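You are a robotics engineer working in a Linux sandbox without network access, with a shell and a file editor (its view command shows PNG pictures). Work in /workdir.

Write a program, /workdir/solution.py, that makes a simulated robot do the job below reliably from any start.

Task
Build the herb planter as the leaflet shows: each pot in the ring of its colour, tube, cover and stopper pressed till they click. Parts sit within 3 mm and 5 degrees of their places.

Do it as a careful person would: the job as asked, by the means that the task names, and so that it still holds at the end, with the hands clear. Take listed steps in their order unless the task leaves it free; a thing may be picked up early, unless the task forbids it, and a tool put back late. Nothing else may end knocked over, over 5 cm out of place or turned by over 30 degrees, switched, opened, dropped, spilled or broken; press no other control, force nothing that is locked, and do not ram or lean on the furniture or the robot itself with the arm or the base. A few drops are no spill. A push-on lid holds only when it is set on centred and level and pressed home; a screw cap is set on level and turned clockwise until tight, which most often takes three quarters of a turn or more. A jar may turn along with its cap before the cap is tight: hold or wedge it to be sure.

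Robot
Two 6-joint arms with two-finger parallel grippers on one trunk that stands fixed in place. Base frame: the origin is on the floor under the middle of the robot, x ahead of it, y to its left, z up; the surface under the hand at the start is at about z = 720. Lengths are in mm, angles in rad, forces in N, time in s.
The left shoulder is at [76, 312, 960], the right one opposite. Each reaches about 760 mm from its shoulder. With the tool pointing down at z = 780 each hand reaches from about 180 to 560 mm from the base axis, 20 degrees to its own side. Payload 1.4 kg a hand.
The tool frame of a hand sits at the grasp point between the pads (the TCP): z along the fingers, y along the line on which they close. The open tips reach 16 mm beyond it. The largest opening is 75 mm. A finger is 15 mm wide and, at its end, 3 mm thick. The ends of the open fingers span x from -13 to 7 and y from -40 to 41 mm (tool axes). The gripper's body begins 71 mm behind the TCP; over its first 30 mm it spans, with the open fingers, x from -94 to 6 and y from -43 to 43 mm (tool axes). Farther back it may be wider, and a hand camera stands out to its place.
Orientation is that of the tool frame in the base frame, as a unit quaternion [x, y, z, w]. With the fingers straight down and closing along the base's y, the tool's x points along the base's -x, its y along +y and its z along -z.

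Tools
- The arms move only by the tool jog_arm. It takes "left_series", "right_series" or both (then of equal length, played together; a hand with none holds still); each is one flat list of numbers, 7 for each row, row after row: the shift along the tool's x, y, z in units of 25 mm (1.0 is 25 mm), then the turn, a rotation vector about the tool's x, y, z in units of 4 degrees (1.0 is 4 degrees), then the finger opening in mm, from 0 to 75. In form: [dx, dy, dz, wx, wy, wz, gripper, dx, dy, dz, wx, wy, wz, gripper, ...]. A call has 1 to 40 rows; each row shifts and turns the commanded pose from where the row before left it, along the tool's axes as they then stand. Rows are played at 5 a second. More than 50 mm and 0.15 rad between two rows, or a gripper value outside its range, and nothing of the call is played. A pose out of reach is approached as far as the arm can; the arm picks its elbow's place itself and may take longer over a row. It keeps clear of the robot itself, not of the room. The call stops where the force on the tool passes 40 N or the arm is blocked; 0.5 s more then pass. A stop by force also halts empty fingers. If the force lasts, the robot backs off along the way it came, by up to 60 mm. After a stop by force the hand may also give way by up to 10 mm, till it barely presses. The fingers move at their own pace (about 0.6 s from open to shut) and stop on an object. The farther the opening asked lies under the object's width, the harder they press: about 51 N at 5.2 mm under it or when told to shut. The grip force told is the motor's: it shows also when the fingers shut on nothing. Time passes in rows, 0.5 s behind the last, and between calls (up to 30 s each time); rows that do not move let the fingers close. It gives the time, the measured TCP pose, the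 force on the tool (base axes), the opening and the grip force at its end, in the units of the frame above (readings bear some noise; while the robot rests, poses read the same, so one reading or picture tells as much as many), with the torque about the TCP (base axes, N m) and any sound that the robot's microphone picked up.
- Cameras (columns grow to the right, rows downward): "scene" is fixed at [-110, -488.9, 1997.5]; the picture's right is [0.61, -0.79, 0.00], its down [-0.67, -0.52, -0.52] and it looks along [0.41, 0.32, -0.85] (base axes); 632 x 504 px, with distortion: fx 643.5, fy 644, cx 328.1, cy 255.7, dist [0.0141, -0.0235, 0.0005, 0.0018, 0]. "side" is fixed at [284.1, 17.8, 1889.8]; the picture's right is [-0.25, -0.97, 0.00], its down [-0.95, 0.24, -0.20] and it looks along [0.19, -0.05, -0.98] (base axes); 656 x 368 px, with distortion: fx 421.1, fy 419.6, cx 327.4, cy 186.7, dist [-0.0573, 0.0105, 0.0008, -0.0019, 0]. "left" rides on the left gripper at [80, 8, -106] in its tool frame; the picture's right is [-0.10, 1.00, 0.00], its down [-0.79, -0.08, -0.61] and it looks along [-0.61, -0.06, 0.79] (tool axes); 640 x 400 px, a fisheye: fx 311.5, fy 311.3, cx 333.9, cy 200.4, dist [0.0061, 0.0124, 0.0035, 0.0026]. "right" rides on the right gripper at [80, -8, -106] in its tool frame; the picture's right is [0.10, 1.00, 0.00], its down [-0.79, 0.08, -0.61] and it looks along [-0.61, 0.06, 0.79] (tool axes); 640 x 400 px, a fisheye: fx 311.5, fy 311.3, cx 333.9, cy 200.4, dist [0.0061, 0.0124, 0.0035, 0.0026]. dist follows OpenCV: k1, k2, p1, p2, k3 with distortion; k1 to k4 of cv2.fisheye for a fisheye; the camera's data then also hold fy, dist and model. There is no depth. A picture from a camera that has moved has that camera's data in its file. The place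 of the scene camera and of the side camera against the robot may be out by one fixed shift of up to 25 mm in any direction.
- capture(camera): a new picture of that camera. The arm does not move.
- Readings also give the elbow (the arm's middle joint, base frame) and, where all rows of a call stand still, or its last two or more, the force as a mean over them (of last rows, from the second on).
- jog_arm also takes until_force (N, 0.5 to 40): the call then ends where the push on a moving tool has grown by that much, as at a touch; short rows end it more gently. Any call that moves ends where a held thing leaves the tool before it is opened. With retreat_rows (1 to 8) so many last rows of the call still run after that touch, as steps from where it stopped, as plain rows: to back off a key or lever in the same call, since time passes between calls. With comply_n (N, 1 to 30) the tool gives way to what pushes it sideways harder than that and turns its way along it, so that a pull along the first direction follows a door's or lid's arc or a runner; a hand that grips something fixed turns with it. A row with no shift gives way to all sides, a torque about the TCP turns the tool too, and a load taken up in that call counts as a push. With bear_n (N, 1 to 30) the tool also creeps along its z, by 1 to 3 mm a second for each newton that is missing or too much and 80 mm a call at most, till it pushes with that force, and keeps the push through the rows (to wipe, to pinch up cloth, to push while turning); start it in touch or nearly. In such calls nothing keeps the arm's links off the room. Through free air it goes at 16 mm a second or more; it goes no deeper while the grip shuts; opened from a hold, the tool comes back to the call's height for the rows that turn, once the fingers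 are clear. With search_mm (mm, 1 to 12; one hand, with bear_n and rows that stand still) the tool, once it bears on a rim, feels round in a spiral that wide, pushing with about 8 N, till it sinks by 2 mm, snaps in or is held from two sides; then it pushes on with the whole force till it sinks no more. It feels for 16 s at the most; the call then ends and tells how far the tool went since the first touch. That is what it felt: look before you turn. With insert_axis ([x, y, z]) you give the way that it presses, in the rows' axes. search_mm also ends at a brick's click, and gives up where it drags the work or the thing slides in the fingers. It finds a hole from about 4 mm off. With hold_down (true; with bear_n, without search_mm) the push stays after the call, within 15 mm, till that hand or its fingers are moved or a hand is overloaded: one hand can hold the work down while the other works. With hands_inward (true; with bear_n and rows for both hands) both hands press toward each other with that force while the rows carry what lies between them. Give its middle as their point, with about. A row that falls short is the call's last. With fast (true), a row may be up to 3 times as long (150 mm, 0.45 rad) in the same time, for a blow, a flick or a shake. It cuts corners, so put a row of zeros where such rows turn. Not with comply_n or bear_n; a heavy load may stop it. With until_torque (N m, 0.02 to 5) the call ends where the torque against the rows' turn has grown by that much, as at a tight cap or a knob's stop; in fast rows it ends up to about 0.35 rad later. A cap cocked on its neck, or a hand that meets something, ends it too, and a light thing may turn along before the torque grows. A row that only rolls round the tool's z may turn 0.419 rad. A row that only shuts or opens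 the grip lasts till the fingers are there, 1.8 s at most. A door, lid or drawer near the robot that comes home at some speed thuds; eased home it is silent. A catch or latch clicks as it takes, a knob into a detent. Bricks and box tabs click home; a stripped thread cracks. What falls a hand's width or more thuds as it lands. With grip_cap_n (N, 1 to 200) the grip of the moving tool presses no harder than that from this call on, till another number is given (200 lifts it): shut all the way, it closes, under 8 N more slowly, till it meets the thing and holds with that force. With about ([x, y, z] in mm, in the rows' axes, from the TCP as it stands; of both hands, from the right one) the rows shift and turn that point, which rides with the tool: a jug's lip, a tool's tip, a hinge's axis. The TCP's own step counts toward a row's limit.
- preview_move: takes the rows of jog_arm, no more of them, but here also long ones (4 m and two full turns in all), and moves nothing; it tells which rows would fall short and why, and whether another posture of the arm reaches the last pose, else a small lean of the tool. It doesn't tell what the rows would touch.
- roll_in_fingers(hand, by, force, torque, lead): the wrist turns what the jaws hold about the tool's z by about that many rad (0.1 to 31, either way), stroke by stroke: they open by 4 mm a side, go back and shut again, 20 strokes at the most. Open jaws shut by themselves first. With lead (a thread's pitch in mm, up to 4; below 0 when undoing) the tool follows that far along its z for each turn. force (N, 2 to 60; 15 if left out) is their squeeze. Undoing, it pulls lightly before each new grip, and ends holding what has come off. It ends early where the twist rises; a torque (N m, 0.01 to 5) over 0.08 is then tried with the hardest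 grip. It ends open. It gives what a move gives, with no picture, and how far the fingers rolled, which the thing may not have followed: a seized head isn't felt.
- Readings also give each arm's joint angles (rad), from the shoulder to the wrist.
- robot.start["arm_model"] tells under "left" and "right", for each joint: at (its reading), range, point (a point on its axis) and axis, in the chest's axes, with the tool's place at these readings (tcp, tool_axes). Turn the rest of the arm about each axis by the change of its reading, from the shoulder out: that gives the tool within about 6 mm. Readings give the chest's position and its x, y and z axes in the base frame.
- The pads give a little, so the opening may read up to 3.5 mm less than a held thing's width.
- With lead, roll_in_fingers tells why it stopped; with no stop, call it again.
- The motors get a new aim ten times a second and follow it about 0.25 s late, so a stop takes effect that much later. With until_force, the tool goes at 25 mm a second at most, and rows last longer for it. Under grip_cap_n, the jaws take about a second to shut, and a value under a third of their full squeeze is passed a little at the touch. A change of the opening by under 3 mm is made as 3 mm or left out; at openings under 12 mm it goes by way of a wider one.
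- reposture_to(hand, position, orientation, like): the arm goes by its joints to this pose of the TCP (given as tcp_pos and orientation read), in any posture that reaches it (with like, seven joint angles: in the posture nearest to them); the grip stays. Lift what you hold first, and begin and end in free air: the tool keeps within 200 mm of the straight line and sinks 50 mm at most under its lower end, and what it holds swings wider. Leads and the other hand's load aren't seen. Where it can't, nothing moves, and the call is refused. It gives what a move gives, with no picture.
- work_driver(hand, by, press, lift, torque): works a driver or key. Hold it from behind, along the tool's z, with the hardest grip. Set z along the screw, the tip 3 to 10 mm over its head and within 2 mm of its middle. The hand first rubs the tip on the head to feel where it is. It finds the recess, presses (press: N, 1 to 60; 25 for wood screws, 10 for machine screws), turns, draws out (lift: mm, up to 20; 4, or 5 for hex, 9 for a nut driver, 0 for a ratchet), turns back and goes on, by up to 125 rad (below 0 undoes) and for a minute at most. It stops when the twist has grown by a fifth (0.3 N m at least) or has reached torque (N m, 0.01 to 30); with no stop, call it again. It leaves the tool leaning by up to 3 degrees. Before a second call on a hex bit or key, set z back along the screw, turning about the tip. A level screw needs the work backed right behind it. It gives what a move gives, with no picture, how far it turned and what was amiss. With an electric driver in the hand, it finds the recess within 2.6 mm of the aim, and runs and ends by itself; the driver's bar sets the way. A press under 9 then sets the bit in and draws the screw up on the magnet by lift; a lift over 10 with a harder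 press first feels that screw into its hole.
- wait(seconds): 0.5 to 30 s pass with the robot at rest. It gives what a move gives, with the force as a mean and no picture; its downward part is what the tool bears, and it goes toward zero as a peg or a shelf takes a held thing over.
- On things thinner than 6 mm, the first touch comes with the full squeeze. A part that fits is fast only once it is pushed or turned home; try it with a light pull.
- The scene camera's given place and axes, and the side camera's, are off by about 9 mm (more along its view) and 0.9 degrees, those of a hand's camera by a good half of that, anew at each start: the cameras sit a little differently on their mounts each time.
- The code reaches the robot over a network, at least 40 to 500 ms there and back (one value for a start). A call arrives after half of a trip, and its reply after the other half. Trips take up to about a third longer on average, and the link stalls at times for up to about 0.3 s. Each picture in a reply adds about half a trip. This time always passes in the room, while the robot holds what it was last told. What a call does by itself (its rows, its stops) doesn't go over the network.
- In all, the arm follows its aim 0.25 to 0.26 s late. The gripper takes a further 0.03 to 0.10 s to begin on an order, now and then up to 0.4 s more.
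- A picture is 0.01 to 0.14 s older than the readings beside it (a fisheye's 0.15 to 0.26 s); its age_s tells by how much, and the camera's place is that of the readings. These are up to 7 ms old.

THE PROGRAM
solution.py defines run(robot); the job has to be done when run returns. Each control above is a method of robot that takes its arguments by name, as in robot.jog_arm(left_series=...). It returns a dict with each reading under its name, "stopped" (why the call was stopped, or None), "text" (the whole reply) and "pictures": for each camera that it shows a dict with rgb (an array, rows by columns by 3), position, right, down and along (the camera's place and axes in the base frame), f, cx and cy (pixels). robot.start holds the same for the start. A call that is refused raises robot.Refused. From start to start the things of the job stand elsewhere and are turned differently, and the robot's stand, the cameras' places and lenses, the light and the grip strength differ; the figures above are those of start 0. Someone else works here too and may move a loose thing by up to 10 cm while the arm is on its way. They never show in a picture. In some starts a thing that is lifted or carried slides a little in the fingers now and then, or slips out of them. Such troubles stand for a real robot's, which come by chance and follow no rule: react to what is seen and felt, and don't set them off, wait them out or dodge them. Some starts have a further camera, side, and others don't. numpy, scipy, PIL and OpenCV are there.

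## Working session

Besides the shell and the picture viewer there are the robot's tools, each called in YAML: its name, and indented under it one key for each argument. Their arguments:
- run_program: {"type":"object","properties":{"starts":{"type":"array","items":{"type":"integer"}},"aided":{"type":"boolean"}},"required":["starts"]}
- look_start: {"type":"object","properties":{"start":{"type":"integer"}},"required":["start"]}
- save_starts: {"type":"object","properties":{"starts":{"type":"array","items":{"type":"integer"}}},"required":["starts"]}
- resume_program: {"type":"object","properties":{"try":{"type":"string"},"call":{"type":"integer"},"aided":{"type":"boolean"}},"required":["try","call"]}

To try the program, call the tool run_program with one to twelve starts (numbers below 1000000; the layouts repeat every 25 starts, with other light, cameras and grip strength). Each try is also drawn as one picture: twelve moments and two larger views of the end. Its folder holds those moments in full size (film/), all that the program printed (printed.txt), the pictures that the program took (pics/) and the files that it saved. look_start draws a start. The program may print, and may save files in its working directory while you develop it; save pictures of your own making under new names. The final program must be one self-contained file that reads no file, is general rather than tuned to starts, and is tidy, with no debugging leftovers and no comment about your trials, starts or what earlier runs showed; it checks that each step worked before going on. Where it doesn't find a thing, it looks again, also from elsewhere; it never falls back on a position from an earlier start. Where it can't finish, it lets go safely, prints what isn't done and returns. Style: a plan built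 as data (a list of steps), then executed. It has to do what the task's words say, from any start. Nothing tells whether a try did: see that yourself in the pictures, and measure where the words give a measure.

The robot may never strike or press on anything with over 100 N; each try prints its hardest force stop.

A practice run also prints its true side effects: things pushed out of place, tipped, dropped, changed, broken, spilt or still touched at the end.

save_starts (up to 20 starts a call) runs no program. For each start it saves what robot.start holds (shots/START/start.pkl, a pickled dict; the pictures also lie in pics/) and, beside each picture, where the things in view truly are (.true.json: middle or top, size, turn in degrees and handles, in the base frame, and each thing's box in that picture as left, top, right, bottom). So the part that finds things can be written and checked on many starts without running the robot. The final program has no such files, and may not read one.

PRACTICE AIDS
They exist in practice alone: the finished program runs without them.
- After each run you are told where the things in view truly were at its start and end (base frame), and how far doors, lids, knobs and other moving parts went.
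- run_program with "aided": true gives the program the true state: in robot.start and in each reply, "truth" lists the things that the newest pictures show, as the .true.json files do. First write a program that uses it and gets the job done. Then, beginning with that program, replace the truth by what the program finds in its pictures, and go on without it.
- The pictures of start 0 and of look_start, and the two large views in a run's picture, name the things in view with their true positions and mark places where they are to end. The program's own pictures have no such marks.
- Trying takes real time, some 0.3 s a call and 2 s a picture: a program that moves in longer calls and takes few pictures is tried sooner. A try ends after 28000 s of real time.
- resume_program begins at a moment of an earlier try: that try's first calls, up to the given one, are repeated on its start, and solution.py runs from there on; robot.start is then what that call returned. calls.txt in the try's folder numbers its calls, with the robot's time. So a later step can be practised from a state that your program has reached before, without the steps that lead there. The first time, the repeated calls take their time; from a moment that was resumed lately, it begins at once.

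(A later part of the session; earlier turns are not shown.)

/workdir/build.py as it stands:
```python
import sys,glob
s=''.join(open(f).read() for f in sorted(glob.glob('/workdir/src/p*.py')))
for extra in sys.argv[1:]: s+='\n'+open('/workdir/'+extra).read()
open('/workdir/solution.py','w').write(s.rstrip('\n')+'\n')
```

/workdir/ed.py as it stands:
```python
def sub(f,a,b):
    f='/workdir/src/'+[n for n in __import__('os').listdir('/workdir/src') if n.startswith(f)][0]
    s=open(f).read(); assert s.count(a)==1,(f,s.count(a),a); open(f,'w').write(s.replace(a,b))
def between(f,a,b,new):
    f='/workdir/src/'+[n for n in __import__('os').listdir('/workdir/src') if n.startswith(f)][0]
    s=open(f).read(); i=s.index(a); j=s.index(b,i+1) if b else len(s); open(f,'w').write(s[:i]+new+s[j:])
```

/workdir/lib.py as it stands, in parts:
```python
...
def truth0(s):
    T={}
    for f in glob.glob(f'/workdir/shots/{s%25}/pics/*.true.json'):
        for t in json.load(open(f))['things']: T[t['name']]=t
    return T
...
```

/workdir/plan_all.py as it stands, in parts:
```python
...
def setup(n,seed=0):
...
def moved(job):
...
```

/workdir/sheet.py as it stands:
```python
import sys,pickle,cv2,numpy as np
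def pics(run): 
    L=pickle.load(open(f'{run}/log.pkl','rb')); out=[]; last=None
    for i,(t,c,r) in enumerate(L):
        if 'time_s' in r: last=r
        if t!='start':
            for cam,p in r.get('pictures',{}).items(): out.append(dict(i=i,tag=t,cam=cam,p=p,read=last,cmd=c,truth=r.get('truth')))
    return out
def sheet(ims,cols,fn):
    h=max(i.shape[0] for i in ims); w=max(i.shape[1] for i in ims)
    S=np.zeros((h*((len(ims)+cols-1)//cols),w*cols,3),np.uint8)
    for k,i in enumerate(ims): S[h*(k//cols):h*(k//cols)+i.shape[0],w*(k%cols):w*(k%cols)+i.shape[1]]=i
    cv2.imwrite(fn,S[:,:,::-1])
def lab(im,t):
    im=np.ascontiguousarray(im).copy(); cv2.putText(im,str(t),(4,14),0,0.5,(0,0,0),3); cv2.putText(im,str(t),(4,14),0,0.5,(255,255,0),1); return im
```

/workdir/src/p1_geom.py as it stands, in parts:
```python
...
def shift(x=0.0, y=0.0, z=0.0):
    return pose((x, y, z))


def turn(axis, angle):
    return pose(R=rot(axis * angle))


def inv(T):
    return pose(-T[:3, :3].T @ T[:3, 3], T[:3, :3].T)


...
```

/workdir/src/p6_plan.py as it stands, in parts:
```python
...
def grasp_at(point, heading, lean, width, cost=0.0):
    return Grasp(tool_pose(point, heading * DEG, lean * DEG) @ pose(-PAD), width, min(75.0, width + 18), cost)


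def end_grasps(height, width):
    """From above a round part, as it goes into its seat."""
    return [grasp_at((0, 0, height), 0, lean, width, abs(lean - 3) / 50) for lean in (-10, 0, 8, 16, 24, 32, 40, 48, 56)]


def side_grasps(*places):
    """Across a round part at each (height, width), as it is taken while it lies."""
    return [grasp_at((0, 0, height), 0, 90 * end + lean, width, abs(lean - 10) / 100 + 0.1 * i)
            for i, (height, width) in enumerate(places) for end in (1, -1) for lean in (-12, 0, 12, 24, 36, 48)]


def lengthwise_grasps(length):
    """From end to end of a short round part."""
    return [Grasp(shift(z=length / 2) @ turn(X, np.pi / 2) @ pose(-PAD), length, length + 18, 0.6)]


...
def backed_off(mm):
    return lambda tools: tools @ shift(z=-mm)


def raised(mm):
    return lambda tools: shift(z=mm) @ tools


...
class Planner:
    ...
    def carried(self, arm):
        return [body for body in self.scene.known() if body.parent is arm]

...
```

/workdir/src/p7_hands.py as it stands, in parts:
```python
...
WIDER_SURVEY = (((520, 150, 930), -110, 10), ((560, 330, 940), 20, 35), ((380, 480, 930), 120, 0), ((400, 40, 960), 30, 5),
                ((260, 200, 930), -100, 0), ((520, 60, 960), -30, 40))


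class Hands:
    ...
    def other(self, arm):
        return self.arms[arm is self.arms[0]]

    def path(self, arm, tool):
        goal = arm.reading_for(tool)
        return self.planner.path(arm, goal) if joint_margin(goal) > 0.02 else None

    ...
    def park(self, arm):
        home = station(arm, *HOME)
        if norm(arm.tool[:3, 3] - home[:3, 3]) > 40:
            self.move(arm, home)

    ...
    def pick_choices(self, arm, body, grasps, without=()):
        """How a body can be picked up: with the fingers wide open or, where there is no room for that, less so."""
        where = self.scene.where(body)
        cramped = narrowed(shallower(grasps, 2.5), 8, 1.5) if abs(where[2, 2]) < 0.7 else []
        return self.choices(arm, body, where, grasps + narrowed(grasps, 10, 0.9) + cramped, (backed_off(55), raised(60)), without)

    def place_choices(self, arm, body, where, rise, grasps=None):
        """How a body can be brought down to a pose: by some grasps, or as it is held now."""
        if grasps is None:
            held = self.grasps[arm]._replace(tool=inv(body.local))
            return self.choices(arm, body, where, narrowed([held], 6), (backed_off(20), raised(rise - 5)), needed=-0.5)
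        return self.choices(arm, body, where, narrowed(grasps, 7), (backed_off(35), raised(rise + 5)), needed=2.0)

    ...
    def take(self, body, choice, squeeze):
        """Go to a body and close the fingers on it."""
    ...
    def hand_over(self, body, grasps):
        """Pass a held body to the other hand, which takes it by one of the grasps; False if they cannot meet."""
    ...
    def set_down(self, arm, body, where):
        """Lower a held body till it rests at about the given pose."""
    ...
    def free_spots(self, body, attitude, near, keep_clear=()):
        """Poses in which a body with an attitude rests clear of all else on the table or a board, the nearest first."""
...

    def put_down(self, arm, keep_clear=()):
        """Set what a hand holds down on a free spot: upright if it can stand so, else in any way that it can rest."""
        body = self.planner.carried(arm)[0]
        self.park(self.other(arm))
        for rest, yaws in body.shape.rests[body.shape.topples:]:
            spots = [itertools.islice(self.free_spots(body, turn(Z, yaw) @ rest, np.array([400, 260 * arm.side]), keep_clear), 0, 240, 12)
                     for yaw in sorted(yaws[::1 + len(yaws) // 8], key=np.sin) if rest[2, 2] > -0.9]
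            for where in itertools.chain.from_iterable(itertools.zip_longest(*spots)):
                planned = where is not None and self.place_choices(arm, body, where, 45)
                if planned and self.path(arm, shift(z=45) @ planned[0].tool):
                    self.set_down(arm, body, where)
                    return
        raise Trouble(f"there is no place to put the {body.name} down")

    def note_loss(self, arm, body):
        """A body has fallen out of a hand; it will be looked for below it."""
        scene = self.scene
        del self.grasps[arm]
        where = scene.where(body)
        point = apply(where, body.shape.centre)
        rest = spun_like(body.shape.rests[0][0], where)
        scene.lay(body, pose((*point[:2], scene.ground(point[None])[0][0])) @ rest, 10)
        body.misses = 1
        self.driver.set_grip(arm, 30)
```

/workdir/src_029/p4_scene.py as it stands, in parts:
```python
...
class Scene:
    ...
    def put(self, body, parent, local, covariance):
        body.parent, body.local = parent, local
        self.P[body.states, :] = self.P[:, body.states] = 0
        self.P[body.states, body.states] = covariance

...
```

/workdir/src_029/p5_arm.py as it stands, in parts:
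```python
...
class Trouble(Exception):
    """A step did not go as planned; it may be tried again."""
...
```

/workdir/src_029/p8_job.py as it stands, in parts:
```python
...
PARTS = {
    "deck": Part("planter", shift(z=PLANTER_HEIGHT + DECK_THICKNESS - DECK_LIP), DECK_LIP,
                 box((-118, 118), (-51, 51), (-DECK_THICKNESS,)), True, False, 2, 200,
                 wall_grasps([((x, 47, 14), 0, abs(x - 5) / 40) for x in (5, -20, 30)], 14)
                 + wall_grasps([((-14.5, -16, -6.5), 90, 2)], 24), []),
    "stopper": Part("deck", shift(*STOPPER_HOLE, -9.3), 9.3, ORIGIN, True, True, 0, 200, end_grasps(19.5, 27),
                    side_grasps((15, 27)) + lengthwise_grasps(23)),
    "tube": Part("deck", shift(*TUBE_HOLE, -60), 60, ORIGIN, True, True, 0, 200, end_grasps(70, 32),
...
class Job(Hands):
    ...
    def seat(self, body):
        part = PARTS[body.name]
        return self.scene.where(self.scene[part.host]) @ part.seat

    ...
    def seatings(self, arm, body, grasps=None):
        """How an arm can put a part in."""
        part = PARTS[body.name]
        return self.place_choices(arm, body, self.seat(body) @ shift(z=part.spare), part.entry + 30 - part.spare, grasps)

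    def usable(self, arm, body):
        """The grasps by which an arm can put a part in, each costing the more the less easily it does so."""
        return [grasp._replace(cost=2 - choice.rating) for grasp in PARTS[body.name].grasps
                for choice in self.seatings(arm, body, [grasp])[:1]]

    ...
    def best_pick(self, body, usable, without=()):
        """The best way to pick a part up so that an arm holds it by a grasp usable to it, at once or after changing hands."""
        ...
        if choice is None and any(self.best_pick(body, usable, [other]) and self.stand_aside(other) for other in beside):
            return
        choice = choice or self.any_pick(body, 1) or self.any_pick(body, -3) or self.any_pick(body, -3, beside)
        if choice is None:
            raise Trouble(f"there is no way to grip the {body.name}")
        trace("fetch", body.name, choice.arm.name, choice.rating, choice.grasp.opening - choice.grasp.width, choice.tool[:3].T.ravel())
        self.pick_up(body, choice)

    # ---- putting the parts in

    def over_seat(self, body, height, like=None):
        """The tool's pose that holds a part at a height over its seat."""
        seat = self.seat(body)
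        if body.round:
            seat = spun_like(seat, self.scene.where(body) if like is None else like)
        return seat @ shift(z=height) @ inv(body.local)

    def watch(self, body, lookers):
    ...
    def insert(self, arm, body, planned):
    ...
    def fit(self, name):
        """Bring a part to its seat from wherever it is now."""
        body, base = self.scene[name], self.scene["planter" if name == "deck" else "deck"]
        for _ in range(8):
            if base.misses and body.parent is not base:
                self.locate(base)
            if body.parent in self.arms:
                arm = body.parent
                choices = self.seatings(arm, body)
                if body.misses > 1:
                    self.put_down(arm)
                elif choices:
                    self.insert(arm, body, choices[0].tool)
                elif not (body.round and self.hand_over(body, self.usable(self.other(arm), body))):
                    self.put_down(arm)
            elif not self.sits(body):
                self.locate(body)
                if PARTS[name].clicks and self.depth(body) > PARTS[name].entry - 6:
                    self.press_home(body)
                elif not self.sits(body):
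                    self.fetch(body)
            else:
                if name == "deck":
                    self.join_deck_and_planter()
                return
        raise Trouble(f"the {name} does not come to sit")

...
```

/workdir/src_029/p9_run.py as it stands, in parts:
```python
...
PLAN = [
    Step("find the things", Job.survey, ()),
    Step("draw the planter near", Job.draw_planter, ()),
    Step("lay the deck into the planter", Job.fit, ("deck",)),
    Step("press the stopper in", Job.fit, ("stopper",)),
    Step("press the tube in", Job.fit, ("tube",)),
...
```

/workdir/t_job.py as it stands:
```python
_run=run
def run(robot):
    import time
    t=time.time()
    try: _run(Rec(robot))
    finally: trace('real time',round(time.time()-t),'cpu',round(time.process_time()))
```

```bash
cd /workdir && export OMP_NUM_THREADS=1 && cat > pd.py <<'E'
# pd.py LAYOUT NAME: where put_down lays a part held by each side grasp, and whether it can then be picked usefully
from plan_all import *
n=int(sys.argv[1]); name=sys.argv[2]
job=setup(n); moved(job); sc=job.scene
for step in [s for s in PLAN if s.arguments]:
    if step.arguments[0]==name: break
    b=sc[step.arguments[0]]; sc.put(b,sc[PARTS[b.name].host],PARTS[b.name].seat,0)
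sc['deck'].top=798
b=sc[name]; part=PARTS[name]
job.park=lambda arm:None
for arm in job.arms:
    for i,g in list(enumerate(part.other_grasps))[::int(sys.argv[3])]:
        sc.put(b,arm,inv(g.tool),0); job.grasps[arm]=g; res=[]
        job.set_down=lambda a,body,where:res.append(where)
        t0=time.time()
        try: job.put_down(arm)
        except Trouble as e: print(arm.name,i,e); del job.grasps[arm]; continue
        del job.grasps[arm]; sc.put(b,None,res[0],0)
        c=job.best_pick(b,{a:job.usable(a,b) for a in job.arms})
        print(arm.name,i,res[0][:3,2],res[0][:3,3],c and (c.arm.name,round(c.rating,1)),'%ds'%(time.time()-t0),flush=True)
E
(python pd.py 2 stopper 1 > v/pd0.txt 2>&1 &); timeout 500 python pd.py 5 cover 2 > v/pd1.txt 2>&1; cat v/pd0.txt v/pd1.txt
```

```text
right 0 [-0.34 -0.94  0.  ] [ 400.93 -249.19  743.5 ] None 8s
right 1 [-0.34 -0.94  0.  ] [ 400.93 -249.19  743.5 ] None 5s
right 2 [-0.34 -0.94  0.  ] [ 400.93 -249.19  743.5 ] None 5s
right 3 [ 0.98 -0.17  0.  ] [ 385.67 -258.    743.5 ] None 4s
right 4 [ 0.98 -0.17  0.  ] [ 385.67 -258.    743.5 ] None 4s
right 5 [ 0.98 -0.17  0.  ] [ 385.67 -258.    743.5 ] None 4s
right 6 [-0.34 -0.94  0.  ] [ 400.93 -249.19  743.5 ] None 5s
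right 7 [-0.34 -0.94  0.  ] [ 400.93 -249.19  743.5 ] None 5s
right 8 [-0.34 -0.94  0.  ] [ 400.93 -249.19  743.5 ] None 5s
right 9 [-0.34 -0.94  0.  ] [ 400.93 -249.19  743.5 ] None 5s
right 10 [-0.34 -0.94  0.  ] [ 400.93 -249.19  743.5 ] None 5s
right 11 [-0.94 -0.34  0.  ] [ 407.81 -256.07  743.5 ] None 5s
right 0 [-0.34 -0.94  0.  ] [ 408.38 -236.98  747.  ] ('right', np.float64(0.6)) 1s
right 2 [-0.34 -0.94  0.  ] [ 408.38 -236.98  747.  ] ('right', np.float64(0.6)) 1s
right 4 [ 0.98 -0.17  0.  ] [ 375.87 -255.75  747.  ] ('right', np.float64(-0.3)) 6s
right 6 [-0.34 -0.94  0.  ] [ 408.38 -236.98  747.  ] ('right', np.float64(0.6)) 0s
right 8 [-0.34 -0.94  0.  ] [ 408.38 -236.98  747.  ] ('right', np.float64(0.6)) 0s
right 10 [-0.34 -0.94  0.  ] [ 408.38 -236.98  747.  ] ('right', np.float64(0.6)) 1s
right 12 [-0.34 -0.94  0.  ] [ 408.38 -236.98  747.  ] ('right', np.float64(0.6)) 1s
right 14 [-0.34 -0.94  0.  ] [ 408.38 -236.98  747.  ] ('right', np.float64(0.6)) 0s
right 16 [ 0.5  -0.87  0.  ] [ 387.75 -238.78  747.  ] ('right', np.float64(-0.2)) 4s
right 18 [-0.34 -0.94  0.  ] [ 408.38 -236.98  747.  ] ('right', np.float64(0.6)) 0s
right 20 [-0.34 -0.94  0.  ] [ 408.38 -236.98  747.  ] ('right', np.float64(0.6)) 1s
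right 22 [-0.34 -0.94  0.  ] [ 408.38 -236.98  747.  ] ('right', np.float64(0.6)) 1s
left 0 [-0.34 -0.94  0.  ] [408.38 288.02 747.  ] ('left', np.float64(-0.2)) 4s
left 2 [-0.34 -0.94  0.  ] [408.38 288.02 747.  ] ('left', np.float64(-0.2)) 4s
left 4 [1. 0. 0.] [375.5 265.  747. ] ('left', np.float64(-1.4)) 3s
left 6 [-0.34 -0.94  0.  ] [408.38 288.02 747.  ] ('left', np.float64(-0.2)) 3s
left 8 [-0.34 -0.94  0.  ] [408.38 288.02 747.  ] ('left', np.float64(-0.2)) 4s
left 10 [-0.87  0.5   0.  ] [421.22 252.75 747.  ] ('left', np.float64(-0.2)) 3s
left 12 [ 0.5  -0.87  0.  ] [387.75 286.22 747.  ] ('left', np.float64(-1.7)) 4s
left 14 [-0.34 -0.94  0.  ] [408.38 288.02 747.  ] ('left', np.float64(-0.2)) 4s
left 16 [1. 0. 0.] [375.5 265.  747. ] ('left', np.float64(-1.4)) 3s
left 18 [-0.34 -0.94  0.  ] [408.38 288.02 747.  ] ('left', np.float64(-0.2)) 3s
left 20 [-0.34 -0.94  0.  ] [408.38 288.02 747.  ] ('left', np.float64(-0.2)) 3s
left 22 [-0.87  0.5   0.  ] [421.22 252.75 747.  ] ('left', np.float64(-0.2)) 3s
```

```bash
cd /workdir && export OMP_NUM_THREADS=1 && cat v/pd0.txt | tail -14; pkill -f pd.py; cat > us.py <<'E'
from plan_all import *
for n in map(int,sys.argv[1:]):
    job=setup(n); moved(job); sc=job.scene
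    sc.put(sc['deck'],sc['planter'],PARTS['deck'].seat,0); sc['deck'].top=798
    b=sc['stopper']
    for arm in job.arms:
        row=[]
        for h in (19.5,16):
          for lean in (-54,-42,-30,48,56,62,68,76,84):
            g=grasp_at((0,0,h),0,lean,27); c=job.seatings(arm,b,[g])
            row.append('%d:%s'%(lean,'%.1f'%c[0].rating if c else '-'))
        print(n,arm.name,job.seat(b)[:3,3],*row)
E
python us.py 2 0 6 1 21; python - <<'E'
from lib import *
for n in range(25):
    t=truth0(n)['filler stopper']; print(n,t['centre'],t['tilt'],end=' | ')
E
```

```text
right 6 [-0.34 -0.94  0.  ] [ 400.93 -249.19  743.5 ] None 5s
right 7 [-0.34 -0.94  0.  ] [ 400.93 -249.19  743.5 ] None 5s
right 8 [-0.34 -0.94  0.  ] [ 400.93 -249.19  743.5 ] None 5s
right 9 [-0.34 -0.94  0.  ] [ 400.93 -249.19  743.5 ] None 5s
right 10 [-0.34 -0.94  0.  ] [ 400.93 -249.19  743.5 ] None 5s
right 11 [-0.94 -0.34  0.  ] [ 407.81 -256.07  743.5 ] None 5s
right 12 [-0.94 -0.34  0.  ] [ 407.81 -256.07  743.5 ] None 4s
left 0 [-0.34 -0.94  0.  ] [400.93 275.81 743.5 ] None 4s
left 1 [-0.34 -0.94  0.  ] [400.93 275.81 743.5 ] None 4s
left 2 [-0.34 -0.94  0.  ] [400.93 275.81 743.5 ] None 4s
left 3 [-0.34 -0.94  0.  ] [400.93 275.81 743.5 ] None 4s
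left 4 [ 0.98 -0.17  0.  ] [385.67 267.   743.5 ] None 4s
left 5 [ 0.98 -0.17  0.  ] [385.67 267.   743.5 ] None 4s
left 6 [-0.34 -0.94  0.  ] [400.93 275.81 743.5 ] None 4s
2 right [347.   90.  788.7] -54:- -42:1.3 -30:1.2 48:- 56:- 62:- 68:- 76:- 84:- -54:- -42:- -30:- 48:- 56:- 62:- 68:- 76:- 84:-
2 left [347.   90.  788.7] -54:- -42:1.4 -30:1.4 48:- 56:- 62:- 68:- 76:- 84:- -54:- -42:- -30:- 48:- 56:- 62:- 68:- 76:- 84:-
0 right [347.   54.  788.7] -54:- -42:1.3 -30:1.4 48:- 56:- 62:- 68:- 76:- 84:- -54:- -42:- -30:- 48:- 56:- 62:- 68:- 76:- 84:-
0 left [347.   54.  788.7] -54:- -42:1.4 -30:1.4 48:- 56:- 62:- 68:- 76:- 84:- -54:- -42:- -30:- 48:- 56:- 62:- 68:- 76:- 84:-
6 right [350.51 -29.08 788.7 ] -54:- -42:1.4 -30:1.4 48:- 56:- 62:- 68:- 76:- 84:- -54:- -42:- -30:- 48:- 56:- 62:- 68:- 76:- 84:-
6 left [350.51 -29.08 788.7 ] -54:- -42:1.4 -30:1.4 48:- 56:- 62:- 68:- 76:- 84:- -54:- -42:- -30:- 48:- 56:- 62:- 68:- 76:- 84:-
1 right [347.  138.  788.7] -54:- -42:1.3 -30:1.2 48:- 56:- 62:- 68:- 76:- 84:- -54:- -42:- -30:- 48:- 56:- 62:- 68:- 76:- 84:-
1 left [347.  138.  788.7] -54:- -42:1.4 -30:1.4 48:- 56:- 62:- 68:- 76:- 84:- -54:- -42:- -30:- 48:- 56:- 62:- 68:- 76:- 84:-
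21 right [367.   30.  788.7] -54:- -42:1.4 -30:1.4 48:- 56:- 62:- 68:- 76:- 84:- -54:- -42:- -30:- 48:- 56:- 62:- 68:- 76:- 84:-
21 left [367.   30.  788.7] -54:- -42:1.4 -30:1.4 48:- 56:- 62:- 68:- 76:- 84:- -54:- -42:- -30:- 48:- 56:- 62:- 68:- 76:- 84:-
0 [342.0, 112.0, 741.0] 0 | 1 [566.0, 305.0, 741.0] 0 | 2 [619.0, 156.0, 733.0] 65 | 3 [571.0, 194.0, 741.0] 0 | 4 [558.0, 333.0, 741.0] 0 | 5 [539.0, 369.0, 741.0] 0 | 6 [416.0, 23.0, 741.0] 0 | 7 [382.0, 249.0, 741.0] 0 | 8 [367.0, 220.0, 741.0] 0 | 9 [358.0, 57.0, 741.0] 0 | 10 [458.0, 296.0, 741.0] 0 | 11 [531.0, 329.0, 741.0] 0 | 12 [366.0, 400.0, 741.0] 0 | 13 [338.0, 319.0, 741.0] 0 | 14 [344.0, 166.0, 741.0] 0 | 15 [535.0, 257.0, 741.0] 0 | 16 [453.0, 348.0, 741.0] 0 | 17 [457.0, 265.0, 741.0] 0 | 18 [588.0, 322.0, 741.0] 0 | 19 [380.0, 352.0, 741.0] 0 | 20 [331.0, 382.0, 741.0] 0 | 21 [415.0, 348.0, 741.0] 0 | 22 [571.0, 300.0, 741.0] 0 | 23 [494.0, 222.0, 741.0] 0 | 24 [483.0, 274.0, 741.0] 0 | 
```

```bash
cd /workdir && export OMP_NUM_THREADS=1 && python - <<'E'
from ed import *
sub('p6','''def end_grasps(height, width):
    """From above a round part, as it goes into its seat."""
    return [grasp_at((0, 0, height), 0, lean, width, abs(lean - 3) / 50) for lean in (-10, 0, 8, 16, 24, 32, 40, 48, 56)]
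''','''def end_grasps(height, width, leans=(-10, 0, 8, 16, 24, 32, 40, 48, 56)):
    """From above a round part, as it goes into its seat."""
    return [grasp_at((0, 0, height), 0, lean, width, abs(lean - 3) / 50) for lean in leans]
''')
sub('p8','''0, 200, end_grasps(19.5, 27),
                    side_grasps((15, 27)) + lengthwise_grasps(23)),''','''0, 200,
                    end_grasps(19.5, 27) + end_grasps(19.5, 27, (-25, -42, -48)), side_grasps((15, 27)) + lengthwise_grasps(23)),''')
E
(python plan_all.py 0 2 > v/pa0.txt 2>&1 &); timeout 500 python pd.py 2 stopper 2; cat v/pa0.txt
```

```text
right 0 [-0.34 -0.94  0.  ] [ 400.93 -249.19  743.5 ] ('right', np.float64(-0.2)) 4s
right 2 [-0.34 -0.94  0.  ] [ 400.93 -249.19  743.5 ] ('right', np.float64(-0.2)) 4s
right 4 [ 0.98 -0.17  0.  ] [ 385.67 -258.    743.5 ] None 6s
right 6 [-0.34 -0.94  0.  ] [ 400.93 -249.19  743.5 ] ('right', np.float64(-0.2)) 3s
right 8 [-0.34 -0.94  0.  ] [ 400.93 -249.19  743.5 ] ('right', np.float64(-0.2)) 3s
right 10 [-0.34 -0.94  0.  ] [ 400.93 -249.19  743.5 ] ('right', np.float64(-0.2)) 4s
right 12 [-0.94 -0.34  0.  ] [ 407.81 -256.07  743.5 ] ('right', np.float64(-0.6)) 3s
left 0 [-0.34 -0.94  0.  ] [400.93 275.81 743.5 ] None 7s
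left 2 [-0.34 -0.94  0.  ] [400.93 275.81 743.5 ] None 6s
left 4 [ 0.98 -0.17  0.  ] [385.67 267.   743.5 ] None 5s
left 6 [-0.34 -0.94  0.  ] [400.93 275.81 743.5 ] None 6s
left 8 [-0.34 -0.94  0.  ] [400.93 275.81 743.5 ] None 7s
left 10 [-0.94 -0.34  0.  ] [407.81 268.93 743.5 ] ('left', np.float64(-2.9)) 4s
left 12 [ 0.98 -0.17  0.  ] [385.67 267.   743.5 ] None 5s
2 375,-10 stop:lPUT0.9@619,156 17s
```

```bash
cd /workdir && export OMP_NUM_THREADS=1 && python - <<'E'
from ed import *
between('p7','    def put_down(self, arm, keep_clear=()):','    def note_loss(','''    def resting_places(self, arm, body, keep_clear):
        """Poses in which a hand can leave what it holds, each with the tool's: upright ones first, if it can stand so."""
        for rest, yaws in body.shape.rests[body.shape.topples:]:
            spots = [itertools.islice(self.free_spots(body, turn(Z, yaw) @ rest, np.array([400, 260 * arm.side]), keep_clear), 0, 240, 12)
                     for yaw in sorted(yaws[::1 + len(yaws) // 12], key=np.sin) if rest[2, 2] > -0.9]
            for where in itertools.chain.from_iterable(itertools.zip_longest(*spots)):
                if where is not None:
                    yield from ((where, choice.tool) for choice in self.place_choices(arm, body, where, 45)[:1])

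    def put_down(self, arm, keep_clear=(), wanted=None):
        """Set what a hand holds down on a free spot; if possible so that an arm can take it again by a grasp wanted for it."""
        body = self.planner.carried(arm)[0]

        def awkwardness(place):
            picks = [choice for taker, grasps in (wanted or {}).items() for choice in self.choices(taker, body, place[0], grasps, PICK_WAYS)]
            return max(0, min((-choice.rating for choice in picks), default=9))

        self.park(self.other(arm))
        for where, tool in sorted(itertools.islice(self.resting_places(arm, body, keep_clear), 30), key=awkwardness):
            if self.path(arm, shift(z=45) @ tool):
                self.set_down(arm, body, where)
                return
        raise Trouble(f"there is no place to put the {body.name} down")

''')
sub('p7','+ cramped, (backed_off(55), raised(60)), without)','+ cramped, PICK_WAYS, without)')
sub('p7','''                ((260, 200, 930), -100, 0), ((520, 60, 960), -30, 40))
''','''                ((260, 200, 930), -100, 0), ((520, 60, 960), -30, 40))
PICK_WAYS = (backed_off(55), raised(60))
''')
sub('p8','''                arm = body.parent
                choices = self.seatings(arm, body)
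                if body.misses > 1:
                    self.put_down(arm)
                elif choices:
                    self.insert(arm, body, choices[0].tool)
                elif not (body.round and self.hand_over(body, self.usable(self.other(arm), body))):
                    self.put_down(arm)
''','''                arm = body.parent
                choices = self.seatings(arm, body)
                if body.misses > 1:
                    self.put_down(arm)
                elif choices:
                    self.insert(arm, body, choices[0].tool)
                else:
                    self.regrip(arm, body)
''')
sub('p8','''    # ---- putting the parts in
''','''    def regrip(self, arm, body):
        """Pass a part that cannot be put in as it is held to the other hand, or else put it down where it is easier to take."""
        usable = {taker: self.usable(taker, body) for taker in self.arms}
        if not (body.round and self.hand_over(body, usable[self.other(arm)])):
            self.put_down(arm, wanted=usable)

    # ---- putting the parts in
''')
E
sed -i 's/try: job.put_down(arm)/try: job.put_down(arm,wanted={a:job.usable(a,b) for a in job.arms})/' pd.py
(python pd.py 5 cover 4 > v/pd1.txt 2>&1 &); timeout 500 python pd.py 2 stopper 2; cat v/pd1.txt
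```

```text
right 0 [-0.5  -0.87  0.  ] [ 447.75 -310.04  743.5 ] ('right', np.float64(0.0)) 4s
right 2 [-0.5  -0.87  0.  ] [ 447.75 -310.04  743.5 ] ('right', np.float64(0.0)) 3s
right 4 [ 0.77 -0.64  0.  ] [ 388.19 -252.61  743.5 ] None 8s
right 6 [-0.5  -0.87  0.  ] [ 447.75 -310.04  743.5 ] ('right', np.float64(0.0)) 4s
right 8 [-0.5  -0.87  0.  ] [ 447.75 -310.04  743.5 ] ('right', np.float64(0.0)) 4s
right 10 [-0.5  -0.87  0.  ] [ 447.75 -310.04  743.5 ] ('right', np.float64(0.0)) 4s
right 12 [-0.94  0.34  0.  ] [ 392.81 -233.93  743.5 ] ('left', np.float64(-0.2)) 7s
left 0 [0.17 0.98 0.  ] [440.   193.67 743.5 ] ('left', np.float64(-0.7)) 7s
left 2 [0.17 0.98 0.  ] [440.   193.67 743.5 ] ('left', np.float64(-0.7)) 6s
left 4 [ 0.17 -0.98  0.  ] [485.    96.33 733.5 ] ('right', np.float64(-0.3)) 7s
left 6 [-0.94  0.34  0.  ] [407.81 261.07 743.5 ] ('left', np.float64(-0.4)) 7s
left 8 [-0.94  0.34  0.  ] [437.81 246.07 743.5 ] ('left', np.float64(-0.2)) 8s
left 10 [-0.94 -0.34  0.  ] [527.81 328.93 743.5 ] ('left', np.float64(-0.0)) 9s
left 12 [-0.94  0.34  0.  ] [437.81 246.07 743.5 ] ('left', np.float64(-0.2)) 6s
right 0 [ 0.17 -0.98  0.  ] [ 395.75 -235.87  747.  ] ('right', np.float64(0.6)) 3s
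right 4 [0.17 0.98 0.  ] [ 425.75 -314.13  747.  ] ('right', np.float64(0.3)) 2s
right 8 [ 0.17 -0.98  0.  ] [ 395.75 -235.87  747.  ] ('right', np.float64(0.6)) 3s
right 12 [ 0.17 -0.98  0.  ] [ 395.75 -235.87  747.  ] ('right', np.float64(0.6)) 3s
right 16 [ 0.17 -0.98  0.  ] [ 425.75 -265.87  747.  ] ('right', np.float64(0.4)) 2s
right 20 [ 0.17 -0.98  0.  ] [ 395.75 -235.87  747.  ] ('right', np.float64(0.6)) 3s
left 0 [0.17 0.98 0.  ] [425.75 240.87 747.  ] ('left', np.float64(0.6)) 3s
left 4 [ 0.17 -0.98  0.  ] [395.75 289.13 747.  ] ('left', np.float64(-1.5)) 6s
left 8 [0.17 0.98 0.  ] [425.75 240.87 747.  ] ('left', np.float64(0.6)) 3s
left 12 [0.17 0.98 0.  ] [425.75 240.87 747.  ] ('left', np.float64(0.6)) 3s
left 16 [ 0.17 -0.98  0.  ] [395.75 289.13 747.  ] ('left', np.float64(-1.5)) 6s
left 20 [0.17 0.98 0.  ] [425.75 240.87 747.  ] ('left', np.float64(0.6)) 3s
```

```bash
cd /workdir && python build.py rec.py t_job.py && python -c "import solution"
```

```text
(no output)
```

run_program:
  starts: [2,27,5,6,4,13,15,23]
  aided: true

```text
start 2: the program ran to its end; ended at 1103 s after 771 calls; force stops 0; side effects: none; picture: runs/030_start2/film.png
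truly, at the start (base frame, mm): teal planter middle [544.0, -7.0, 755.0], turned -90.0 degrees; planter deck middle [372.0, -290.0, 751.0], turned -90.0 degrees; basil pot middle [536.0, 255.0, 778.0], turned 154.0 degrees; purple basil pot middle [307.0, 180.0, 777.0], turned -100.0 degrees; oregano pot middle [353.0, 371.0, 776.0], turned -174.0 degrees; level float middle [532.0, -299.0, 779.0], turned -90.0 degrees; gauge tube middle [530.0, -368.0, 745.0], turned 119.0 degrees; gauge cover middle [480.0, -250.0, 747.0], turned -107.0 degrees; filler stopper middle [619.0, 156.0, 733.0], turned -28.0 degrees; herb pot board middle [439.0, 286.0, 725.0], turned -91.0 degrees; planter parts board middle [452.0, -290.0, 734.0], turned -90.0 degrees
truly, at the end (base frame, mm): teal planter middle [391.0, 2.0, 755.0], turned -93.0 degrees; planter deck middle [391.0, 2.0, 803.0], turned -93.0 degrees; basil pot middle [377.0, 52.0, 800.0], turned -27.0 degrees; purple basil pot middle [374.0, -16.0, 799.0], turned 124.0 degrees; oregano pot middle [370.0, -84.0, 798.0], turned 138.0 degrees; level float middle [419.0, 101.0, 790.0], turned -1.0 degrees; gauge tube middle [419.0, 101.0, 780.0], turned -168.0 degrees; gauge cover middle [419.0, 101.0, 838.0], turned 31.0 degrees; filler stopper middle [369.0, 103.0, 800.0], turned -140.0 degrees; herb pot board middle [439.0, 286.0, 725.0], turned -91.0 degrees; planter parts board middle [452.0, -290.0, 734.0], turned -90.0 degrees; red towel middle [499.0, 552.0, 742.0], its own corners [[456.0, 447.0, 746.0], [588.0, 487.0, 723.0], [509.0, 514.0, 780.0], [400.0, 659.0, 723.0]], 19% lying open
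The planter is built.

start 27: the program ran to its end; ended at 771 s after 467 calls; force stops 0; side effects: none; picture: runs/030_start27/film.png
truly, at the start (base frame, mm): teal planter middle [544.0, -7.0, 755.0], turned -90.0 degrees; planter deck middle [372.0, -290.0, 751.0], turned -90.0 degrees; basil pot middle [536.0, 255.0, 778.0], turned 154.0 degrees; purple basil pot middle [307.0, 180.0, 777.0], turned -100.0 degrees; oregano pot middle [353.0, 371.0, 776.0], turned -174.0 degrees; level float middle [532.0, -299.0, 779.0], turned -90.0 degrees; gauge tube middle [530.0, -368.0, 745.0], turned 119.0 degrees; gauge cover middle [480.0, -250.0, 747.0], turned -107.0 degrees; filler stopper middle [619.0, 156.0, 733.0], turned -28.0 degrees; planter parts board middle [452.0, -290.0, 734.0], turned -90.0 degrees; herb pot board middle [439.0, 286.0, 725.0], turned -91.0 degrees
truly, at the end (base frame, mm): 
press the stopper in: the stopper is not between the fingers
press the stopper in: the stopper is not before the fingers
press the stopper in: the stopper is not between the fingers
press the stopper in: the stopper is not between the fingers
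press the stopper in: the left arm was stopped on its way
press the stopper in: there is no way to grip the stopper
press the stopper in: there is no way to grip the stopper
press the stopper in: there is no way to grip the stopper
Not done: press the stopper in; press the tube in; stand the float in the tube; check that the deck lies flat; press the cover on; set the orange pot in its ring; set the purple pot in its ring; set the yellow pot in its ring; check that the deck still lies flat; check that the pots still sit

start 5: the program ran to its end; ended at 2214 s after 1387 calls; force stops 0; side effects: pl pot1 on the floor; picture: runs/030_start5/film.png
truly, at the start (base frame, mm): teal planter middle [546.0, -6.0, 755.0], turned -84.0 degrees; planter deck middle [368.0, -274.0, 751.0], turned -93.0 degrees; basil pot middle [568.0, 169.0, 778.0], turned 94.0 degrees; purple basil pot middle [309.0, 219.0, 777.0], turned 119.0 degrees; oregano pot middle [347.0, 360.0, 776.0], turned -122.0 degrees; level float middle [516.0, -329.0, 779.0], turned -89.0 degrees; gauge tube middle [616.0, -408.0, 740.0], turned -87.0 degrees; gauge cover middle [509.0, -402.0, 747.0], turned -55.0 degrees; filler stopper middle [539.0, 369.0, 741.0], turned -150.0 degrees; herb pot board middle [455.0, 290.0, 725.0], turned -90.0 degrees; planter parts board middle [436.0, -321.0, 734.0], turned -89.0 degrees; red towel middle [499.0, 552.0, 742.0], its own corners [[456.0, 447.0, 746.0], [588.0, 487.0, 723.0], [509.0, 514.0, 780.0], [400.0, 659.0, 723.0]], 19% lying open
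truly, at the end (base frame, mm): teal planter middle [390.0, 11.0, 755.0], turned -91.0 degrees; planter deck middle [390.0, 11.0, 803.0], turned -92.0 degrees; basil pot middle [376.0, 60.0, 800.0], turned 152.0 degrees; purple basil pot middle [-646.0, 354.0, 27.0], turned 126.0 degrees; oregano pot middle [347.0, 360.0, 776.0], turned -122.0 degrees; level float middle [416.0, 111.0, 790.0], turned -52.0 degrees; gauge tube middle [415.0, 111.0, 780.0], turned 0.0 degrees; gauge cover middle [415.0, 111.0, 838.0], turned 49.0 degrees; filler stopper middle [365.0, 112.0, 800.0], turned -62.0 degrees; planter parts board middle [436.0, -321.0, 734.0], turned -89.0 degrees; herb pot board middle [455.0, 290.0, 725.0], turned -90.0 degrees; red towel middle [499.0, 552.0, 742.0], its own corners [[456.0, 447.0, 746.0], [588.0, 487.0, 723.0], [509.0, 514.0, 780.0], [400.0, 659.0, 723.0]], 19% lying open
lay the deck into the planter: the right arm was stopped on its way
set the purple pot in its ring: the left arm was stopped on its way
set the purple pot in its ring: the purple pot is not to be seen
set the purple pot in its ring: the purple pot is not to be seen
set the purple pot in its ring: the purple pot is not to be seen
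set the purple pot in its ring: the purple pot is not to be seen
set the purple pot in its ring: the purple pot is not to be seen
set the purple pot in its ring: the purple pot is not to be seen
set the purple pot in its ring: the purple pot is not to be seen
Not done: set the purple pot in its ring; set the yellow pot in its ring; check that the deck still lies flat; check that the pots still sit

start 6: the program ran to its end; ended at 1191 s after 872 calls; force stops 0; side effects: none; picture: runs/030_start6/film.png
truly, at the start (base frame, mm): teal planter middle [519.0, -196.0, 755.0], turned -92.0 degrees; planter deck middle [365.0, -496.0, 751.0], turned -96.0 degrees; basil pot middle [310.0, 119.0, 778.0], turned 42.0 degrees; purple basil pot middle [558.0, 240.0, 777.0], turned 117.0 degrees; oregano pot middle [483.0, 37.0, 776.0], turned -73.0 degrees; level float middle [524.0, -522.0, 779.0], turned -96.0 degrees; gauge tube middle [578.0, -546.0, 745.0], turned 130.0 degrees; gauge cover middle [574.0, -426.0, 747.0], turned -85.0 degrees; filler stopper middle [416.0, 23.0, 741.0], turned -87.0 degrees; herb pot board middle [448.0, 143.0, 725.0], turned -89.0 degrees; planter parts board middle [445.0, -504.0, 734.0], turned -96.0 degrees; red towel middle [499.0, 402.0, 742.0], its own corners [[456.0, 297.0, 746.0], [588.0, 337.0, 723.0], [509.0, 364.0, 780.0], [400.0, 510.0, 723.0]], 19% lying open
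truly, at the end (base frame, mm): teal planter middle [396.0, -131.0, 755.0], turned -91.0 degrees; planter deck middle [397.0, -131.0, 803.0], turned -91.0 degrees; basil pot middle [381.0, -82.0, 800.0], turned 73.0 degrees; purple basil pot middle [381.0, -149.0, 799.0], turned 40.0 degrees; oregano pot middle [378.0, -217.0, 798.0], turned -150.0 degrees; level float middle [422.0, -31.0, 790.0], turned -45.0 degrees; gauge tube middle [421.0, -31.0, 780.0], turned 45.0 degrees; gauge cover middle [421.0, -31.0, 838.0], turned 162.0 degrees; filler stopper middle [371.0, -30.0, 800.0], turned 123.0 degrees; planter parts board middle [445.0, -504.0, 734.0], turned -96.0 degrees; red towel middle [499.0, 402.0, 742.0], its own corners [[456.0, 297.0, 746.0], [588.0, 337.0, 723.0], [509.0, 364.0, 780.0], [400.0, 510.0, 723.0]], 19% lying open; herb pot board middle [448.0, 143.0, 725.0], turned -89.0 degrees
The planter is built.

start 4: the program ran to its end; ended at 1004 s after 734 calls; force stops 0; side effects: none; picture: runs/030_start4/film.png
truly, at the start (base frame, mm): teal planter middle [551.0, -60.0, 755.0], turned -99.0 degrees; planter deck middle [444.0, -403.0, 751.0], turned -80.0 degrees; basil pot middle [553.0, 150.0, 778.0], turned -88.0 degrees; purple basil pot middle [380.0, 187.0, 777.0], turned 116.0 degrees; oregano pot middle [639.0, 231.0, 776.0], turned 167.0 degrees; level float middle [575.0, -389.0, 779.0], turned -90.0 degrees; gauge tube middle [559.0, -312.0, 745.0], turned 155.0 degrees; gauge cover middle [562.0, -250.0, 747.0], turned -162.0 degrees; filler stopper middle [558.0, 333.0, 741.0], turned 131.0 degrees; herb pot board middle [508.0, 236.0, 725.0], turned -91.0 degrees; planter parts board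 middle [495.0, -379.0, 734.0], turned -90.0 degrees
truly, at the end (base frame, mm): teal planter middle [401.0, -38.0, 755.0], turned -90.0 degrees; planter deck middle [402.0, -38.0, 803.0], turned -91.0 degrees; basil pot middle [387.0, 10.0, 800.0], turned -179.0 degrees; purple basil pot middle [386.0, -58.0, 799.0], turned 69.0 degrees; oregano pot middle [386.0, -125.0, 798.0], turned 167.0 degrees; level float middle [425.0, 62.0, 790.0], turned -44.0 degrees; gauge tube middle [424.0, 61.0, 780.0], turned 78.0 degrees; gauge cover middle [424.0, 61.0, 838.0], turned 165.0 degrees; filler stopper middle [374.0, 62.0, 800.0], turned 86.0 degrees; planter parts board middle [495.0, -379.0, 734.0], turned -90.0 degrees; red towel middle [549.0, 502.0, 742.0], its own corners [[506.0, 397.0, 746.0], [638.0, 437.0, 723.0], [559.0, 464.0, 780.0], [450.0, 609.0, 723.0]], 19% lying open; herb pot board middle [508.0, 236.0, 725.0], turned -91.0 degrees
The planter is built.

start 13: the program ran to its end; ended at 1766 s after 1108 calls; force stops 0; side effects: pl pot0 on the floor; picture: runs/030_start13/film.png
truly, at the start (base frame, mm): teal planter middle [515.0, 0.0, 755.0], turned -90.0 degrees; planter deck middle [270.0, -291.0, 751.0], turned 76.0 degrees; basil pot middle [415.0, 156.0, 778.0], turned 180.0 degrees; purple basil pot middle [650.0, 233.0, 746.0], turned -80.0 degrees; oregano pot middle [307.0, 220.0, 776.0], turned 180.0 degrees; level float middle [468.0, -311.0, 779.0], turned -96.0 degrees; gauge tube middle [513.0, -183.0, 744.0], turned 62.0 degrees; gauge cover middle [484.0, -363.0, 747.0], turned -164.0 degrees; filler stopper middle [338.0, 319.0, 741.0], turned 51.0 degrees; herb pot board middle [413.0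, 281.0, 725.0], turned -88.0 degrees; planter parts board middle [390.0, -292.0, 734.0], turned -96.0 degrees; red towel middle [449.0, 552.0, 742.0], its own corners [[406.0, 447.0, 746.0], [538.0, 487.0, 723.0], [459.0, 514.0, 780.0], [350.0, 660.0, 723.0]], 19% lying open
truly, at the end (base frame, mm): teal planter middle [380.0, -4.0, 755.0], turned -89.0 degrees; planter deck middle [381.0, -17.0, 803.0], turned -89.0 degrees; basil pot middle [238.0, -310.0, 27.0], turned -139.0 degrees; purple basil pot middle [366.0, -36.0, 799.0], turned -120.0 degrees; oregano pot middle [365.0, -102.0, 798.0], turned 124.0 degrees; level float middle [402.0, 84.0, 790.0], turned 2.0 degrees; gauge tube middle [402.0, 84.0, 780.0], turned 109.0 degrees; gauge cover middle [402.0, 84.0, 838.0], turned -74.0 degrees; filler stopper middle [352.0, 83.0, 800.0], turned 130.0 degrees; herb pot board middle [413.0, 281.0, 725.0], turned -88.0 degrees; planter parts board middle [391.0, -293.0, 734.0], turned -96.0 degrees; red towel middle [449.0, 552.0, 742.0], its own corners [[406.0, 447.0, 746.0], [538.0, 487.0, 723.0], [459.0, 514.0, 780.0], [350.0, 660.0, 723.0]], 19% lying open
check that the pots still sit: the orange pot is not to be seen
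The planter is built.

start 15: the program ran to its end; ended at 1307 s after 851 calls; force stops 0; side effects: none; picture: runs/030_start15/film.png
truly, at the start (base frame, mm): teal planter middle [538.0, -74.0, 755.0], turned -95.0 degrees; planter deck middle [327.0, -264.0, 751.0], turned -92.0 degrees; basil pot middle [445.0, 233.0, 778.0], turned -27.0 degrees; purple basil pot middle [458.0, 110.0, 777.0], turned 13.0 degrees; oregano pot middle [376.0, 123.0, 776.0], turned -57.0 degrees; level float middle [513.0, -419.0, 779.0], turned -91.0 degrees; gauge tube middle [571.0, -295.0, 744.0], turned 46.0 degrees; gauge cover middle [465.0, -438.0, 747.0], turned 19.0 degrees; filler stopper middle [535.0, 257.0, 741.0], turned -19.0 degrees; planter parts board middle [433.0, -407.0, 734.0], turned -91.0 degrees; herb pot board middle [455.0, 240.0, 725.0], turned -90.0 degrees
truly, at the end (base frame, mm): teal planter middle [393.0, -82.0, 755.0], turned -88.0 degrees; planter deck middle [393.0, -82.0, 803.0], turned -87.0 degrees; basil pot middle [374.0, -34.0, 800.0], turned -101.0 degrees; purple basil pot middle [377.0, -101.0, 799.0], turned -27.0 degrees; oregano pot middle [380.0, -168.0, 798.0], turned -129.0 degrees; level float middle [410.0, 18.0, 790.0], turned 3.0 degrees; gauge tube middle [410.0, 19.0, 780.0], turned -162.0 degrees; gauge cover middle [410.0, 19.0, 838.0], turned -84.0 degrees; filler stopper middle [360.0, 17.0, 800.0], turned 137.0 degrees; planter parts board middle [434.0, -407.0, 734.0], turned -91.0 degrees; red towel middle [499.0, 502.0, 742.0], its own corners [[456.0, 397.0, 746.0], [588.0, 437.0, 723.0], [509.0, 464.0, 780.0], [400.0, 609.0, 723.0]], 19% lying open; herb pot board middle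 [455.0, 240.0, 725.0], turned -90.0 degrees
The planter is built.

start 23: the program ran to its end; ended at 1266 s after 848 calls; force stops 0; side effects: none; picture: runs/030_start23/film.png
truly, at the start (base frame, mm): teal planter middle [540.0, -3.0, 755.0], turned -97.0 degrees; planter deck middle [381.0, -222.0, 751.0], turned -179.0 degrees; basil pot middle [367.0, 343.0, 778.0], turned 102.0 degrees; purple basil pot middle [561.0, 381.0, 777.0], turned -64.0 degrees; oregano pot middle [661.0, 322.0, 747.0], turned 89.0 degrees; level float middle [521.0, -311.0, 779.0], turned -91.0 degrees; gauge tube middle [456.0, -363.0, 745.0], turned 85.0 degrees; gauge cover middle [566.0, -250.0, 747.0], turned -5.0 degrees; filler stopper middle [494.0, 222.0, 741.0], turned -152.0 degrees; herb pot board middle [451.0, 283.0, 725.0], turned -89.0 degrees; planter parts board middle [441.0, -300.0, 734.0], turned -91.0 degrees; red towel middle [499.0, 552.0, 742.0], its own corners [[456.0, 447.0, 746.0], [588.0, 487.0, 723.0], [509.0, 514.0, 780.0], [400.0, 659.0, 723.0]], 19% lying open
truly, at the end (base frame, mm): teal planter middle [393.0, -4.0, 755.0], turned -91.0 degrees; planter deck middle [393.0, -4.0, 803.0], turned -91.0 degrees; basil pot middle [377.0, 45.0, 800.0], turned 12.0 degrees; purple basil pot middle [377.0, -21.0, 799.0], turned -79.0 degrees; oregano pot middle [374.0, -89.0, 798.0], turned 138.0 degrees; level float middle [417.0, 96.0, 790.0], turned -24.0 degrees; gauge tube middle [417.0, 96.0, 780.0], turned 147.0 degrees; gauge cover middle [417.0, 96.0, 838.0], turned 154.0 degrees; filler stopper middle [367.0, 97.0, 800.0], turned 104.0 degrees; planter parts board middle [441.0, -300.0, 734.0], turned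 -91.0 degrees; herb pot board middle [451.0, 283.0, 725.0], turned -89.0 degrees; red towel middle [499.0, 552.0, 742.0], its own corners [[456.0, 447.0, 746.0], [588.0, 487.0, 723.0], [509.0, 514.0, 780.0], [400.0, 659.0, 723.0]], 19% lying open
press the cover on: the cover is not before the fingers
press the cover on: the cover is not before the fingers
press the cover on: the left arm was stopped on its way
press the cover on: the left arm was stopped on its way
press the cover on: the left arm was stopped on its way
The planter is built.
```

```bash
cd /workdir && export OMP_NUM_THREADS=1; grep -n "TROUBLE\|DONE\|heard/stopped" runs/030_start5/trace.txt | cut -c1-200 | head -40; echo; grep -n "TROUBLE\|DONE\|heard/stopped" runs/030_start13/trace.txt | cut -c1-200 | head -40; cat th.py
```

```text
227:[41] DONE find the things
253:[75] DONE draw the planter near
285:[107] heard/stopped None stopped in row 7 (right hand): the held thing left the tool; the commanded pose is now the measured one
286:[108] TROUBLE lay the deck into the planter the right arm was stopped on its way 
357:[171] DONE lay the deck into the planter
455:[248] heard/stopped snap None
476:[259] DONE press the stopper in
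661:[423] heard/stopped snap None
676:[432] DONE press the tube in
798:[509] DONE stand the float in the tube
808:[518] DONE check that the deck lies flat
928:[618] heard/stopped snap None
954:[629] DONE press the cover on
1033:[688] DONE set the orange pot in its ring
1073:[714] heard/stopped thud, thud, thud, thud stopped in row 6 (left hand): the held thing left the tool; the commanded pose is now the measured one
1074:[715] TROUBLE set the purple pot in its ring the left arm was stopped on its way 
1102:[811] TROUBLE set the purple pot in its ring the purple pot is not to be seen 
1129:[907] TROUBLE set the purple pot in its ring the purple pot is not to be seen 
1156:[1003] TROUBLE set the purple pot in its ring the purple pot is not to be seen 
1183:[1099] TROUBLE set the purple pot in its ring the purple pot is not to be seen 
1214:[1195] TROUBLE set the purple pot in its ring the purple pot is not to be seen 
1241:[1291] TROUBLE set the purple pot in its ring the purple pot is not to be seen 
1274:[1386] TROUBLE set the purple pot in its ring the purple pot is not to be seen 
1275:[1387] DONE take the hands away

236:[42] DONE find the things
266:[75] DONE draw the planter near
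381:[179] DONE lay the deck into the planter
469:[242] heard/stopped snap None
492:[253] DONE press the stopper in
660:[386] heard/stopped snap None
677:[395] DONE press the tube in
775:[459] DONE stand the float in the tube
787:[468] DONE check that the deck lies flat
955:[587] heard/stopped snap None
980:[598] DONE press the cover on
1059:[649] DONE set the orange pot in its ring
1178:[748] heard/stopped thud, thud None
1290:[826] DONE set the purple pot in its ring
1365:[887] DONE set the yellow pot in its ring
1509:[987] DONE check that the deck still lies flat
1531:[1077] TROUBLE check that the pots still sit the orange pot is not to be seen 
1578:[1107] DONE check that the pots still sit
1579:[1108] DONE take the hands away
# th.py RUN name... : when things truly moved
from lib import *
import sys
C=calls(sys.argv[1]); last={}
for n,(k,a,r) in enumerate(C):
    for t in r.get('truth') or []:
        for name in sys.argv[4:]:
            if t['name']==TRUE[name]:
                v=np.array([*t['centre'],t['tilt']])
                if int(sys.argv[2])<=n<=int(sys.argv[3]) and (name not in last or np.abs(v-last[name]).max()>1.5): print(n,name,*v.astype(int),'yaw',int(t['yaw']),end=' | '); last[name]=v
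```

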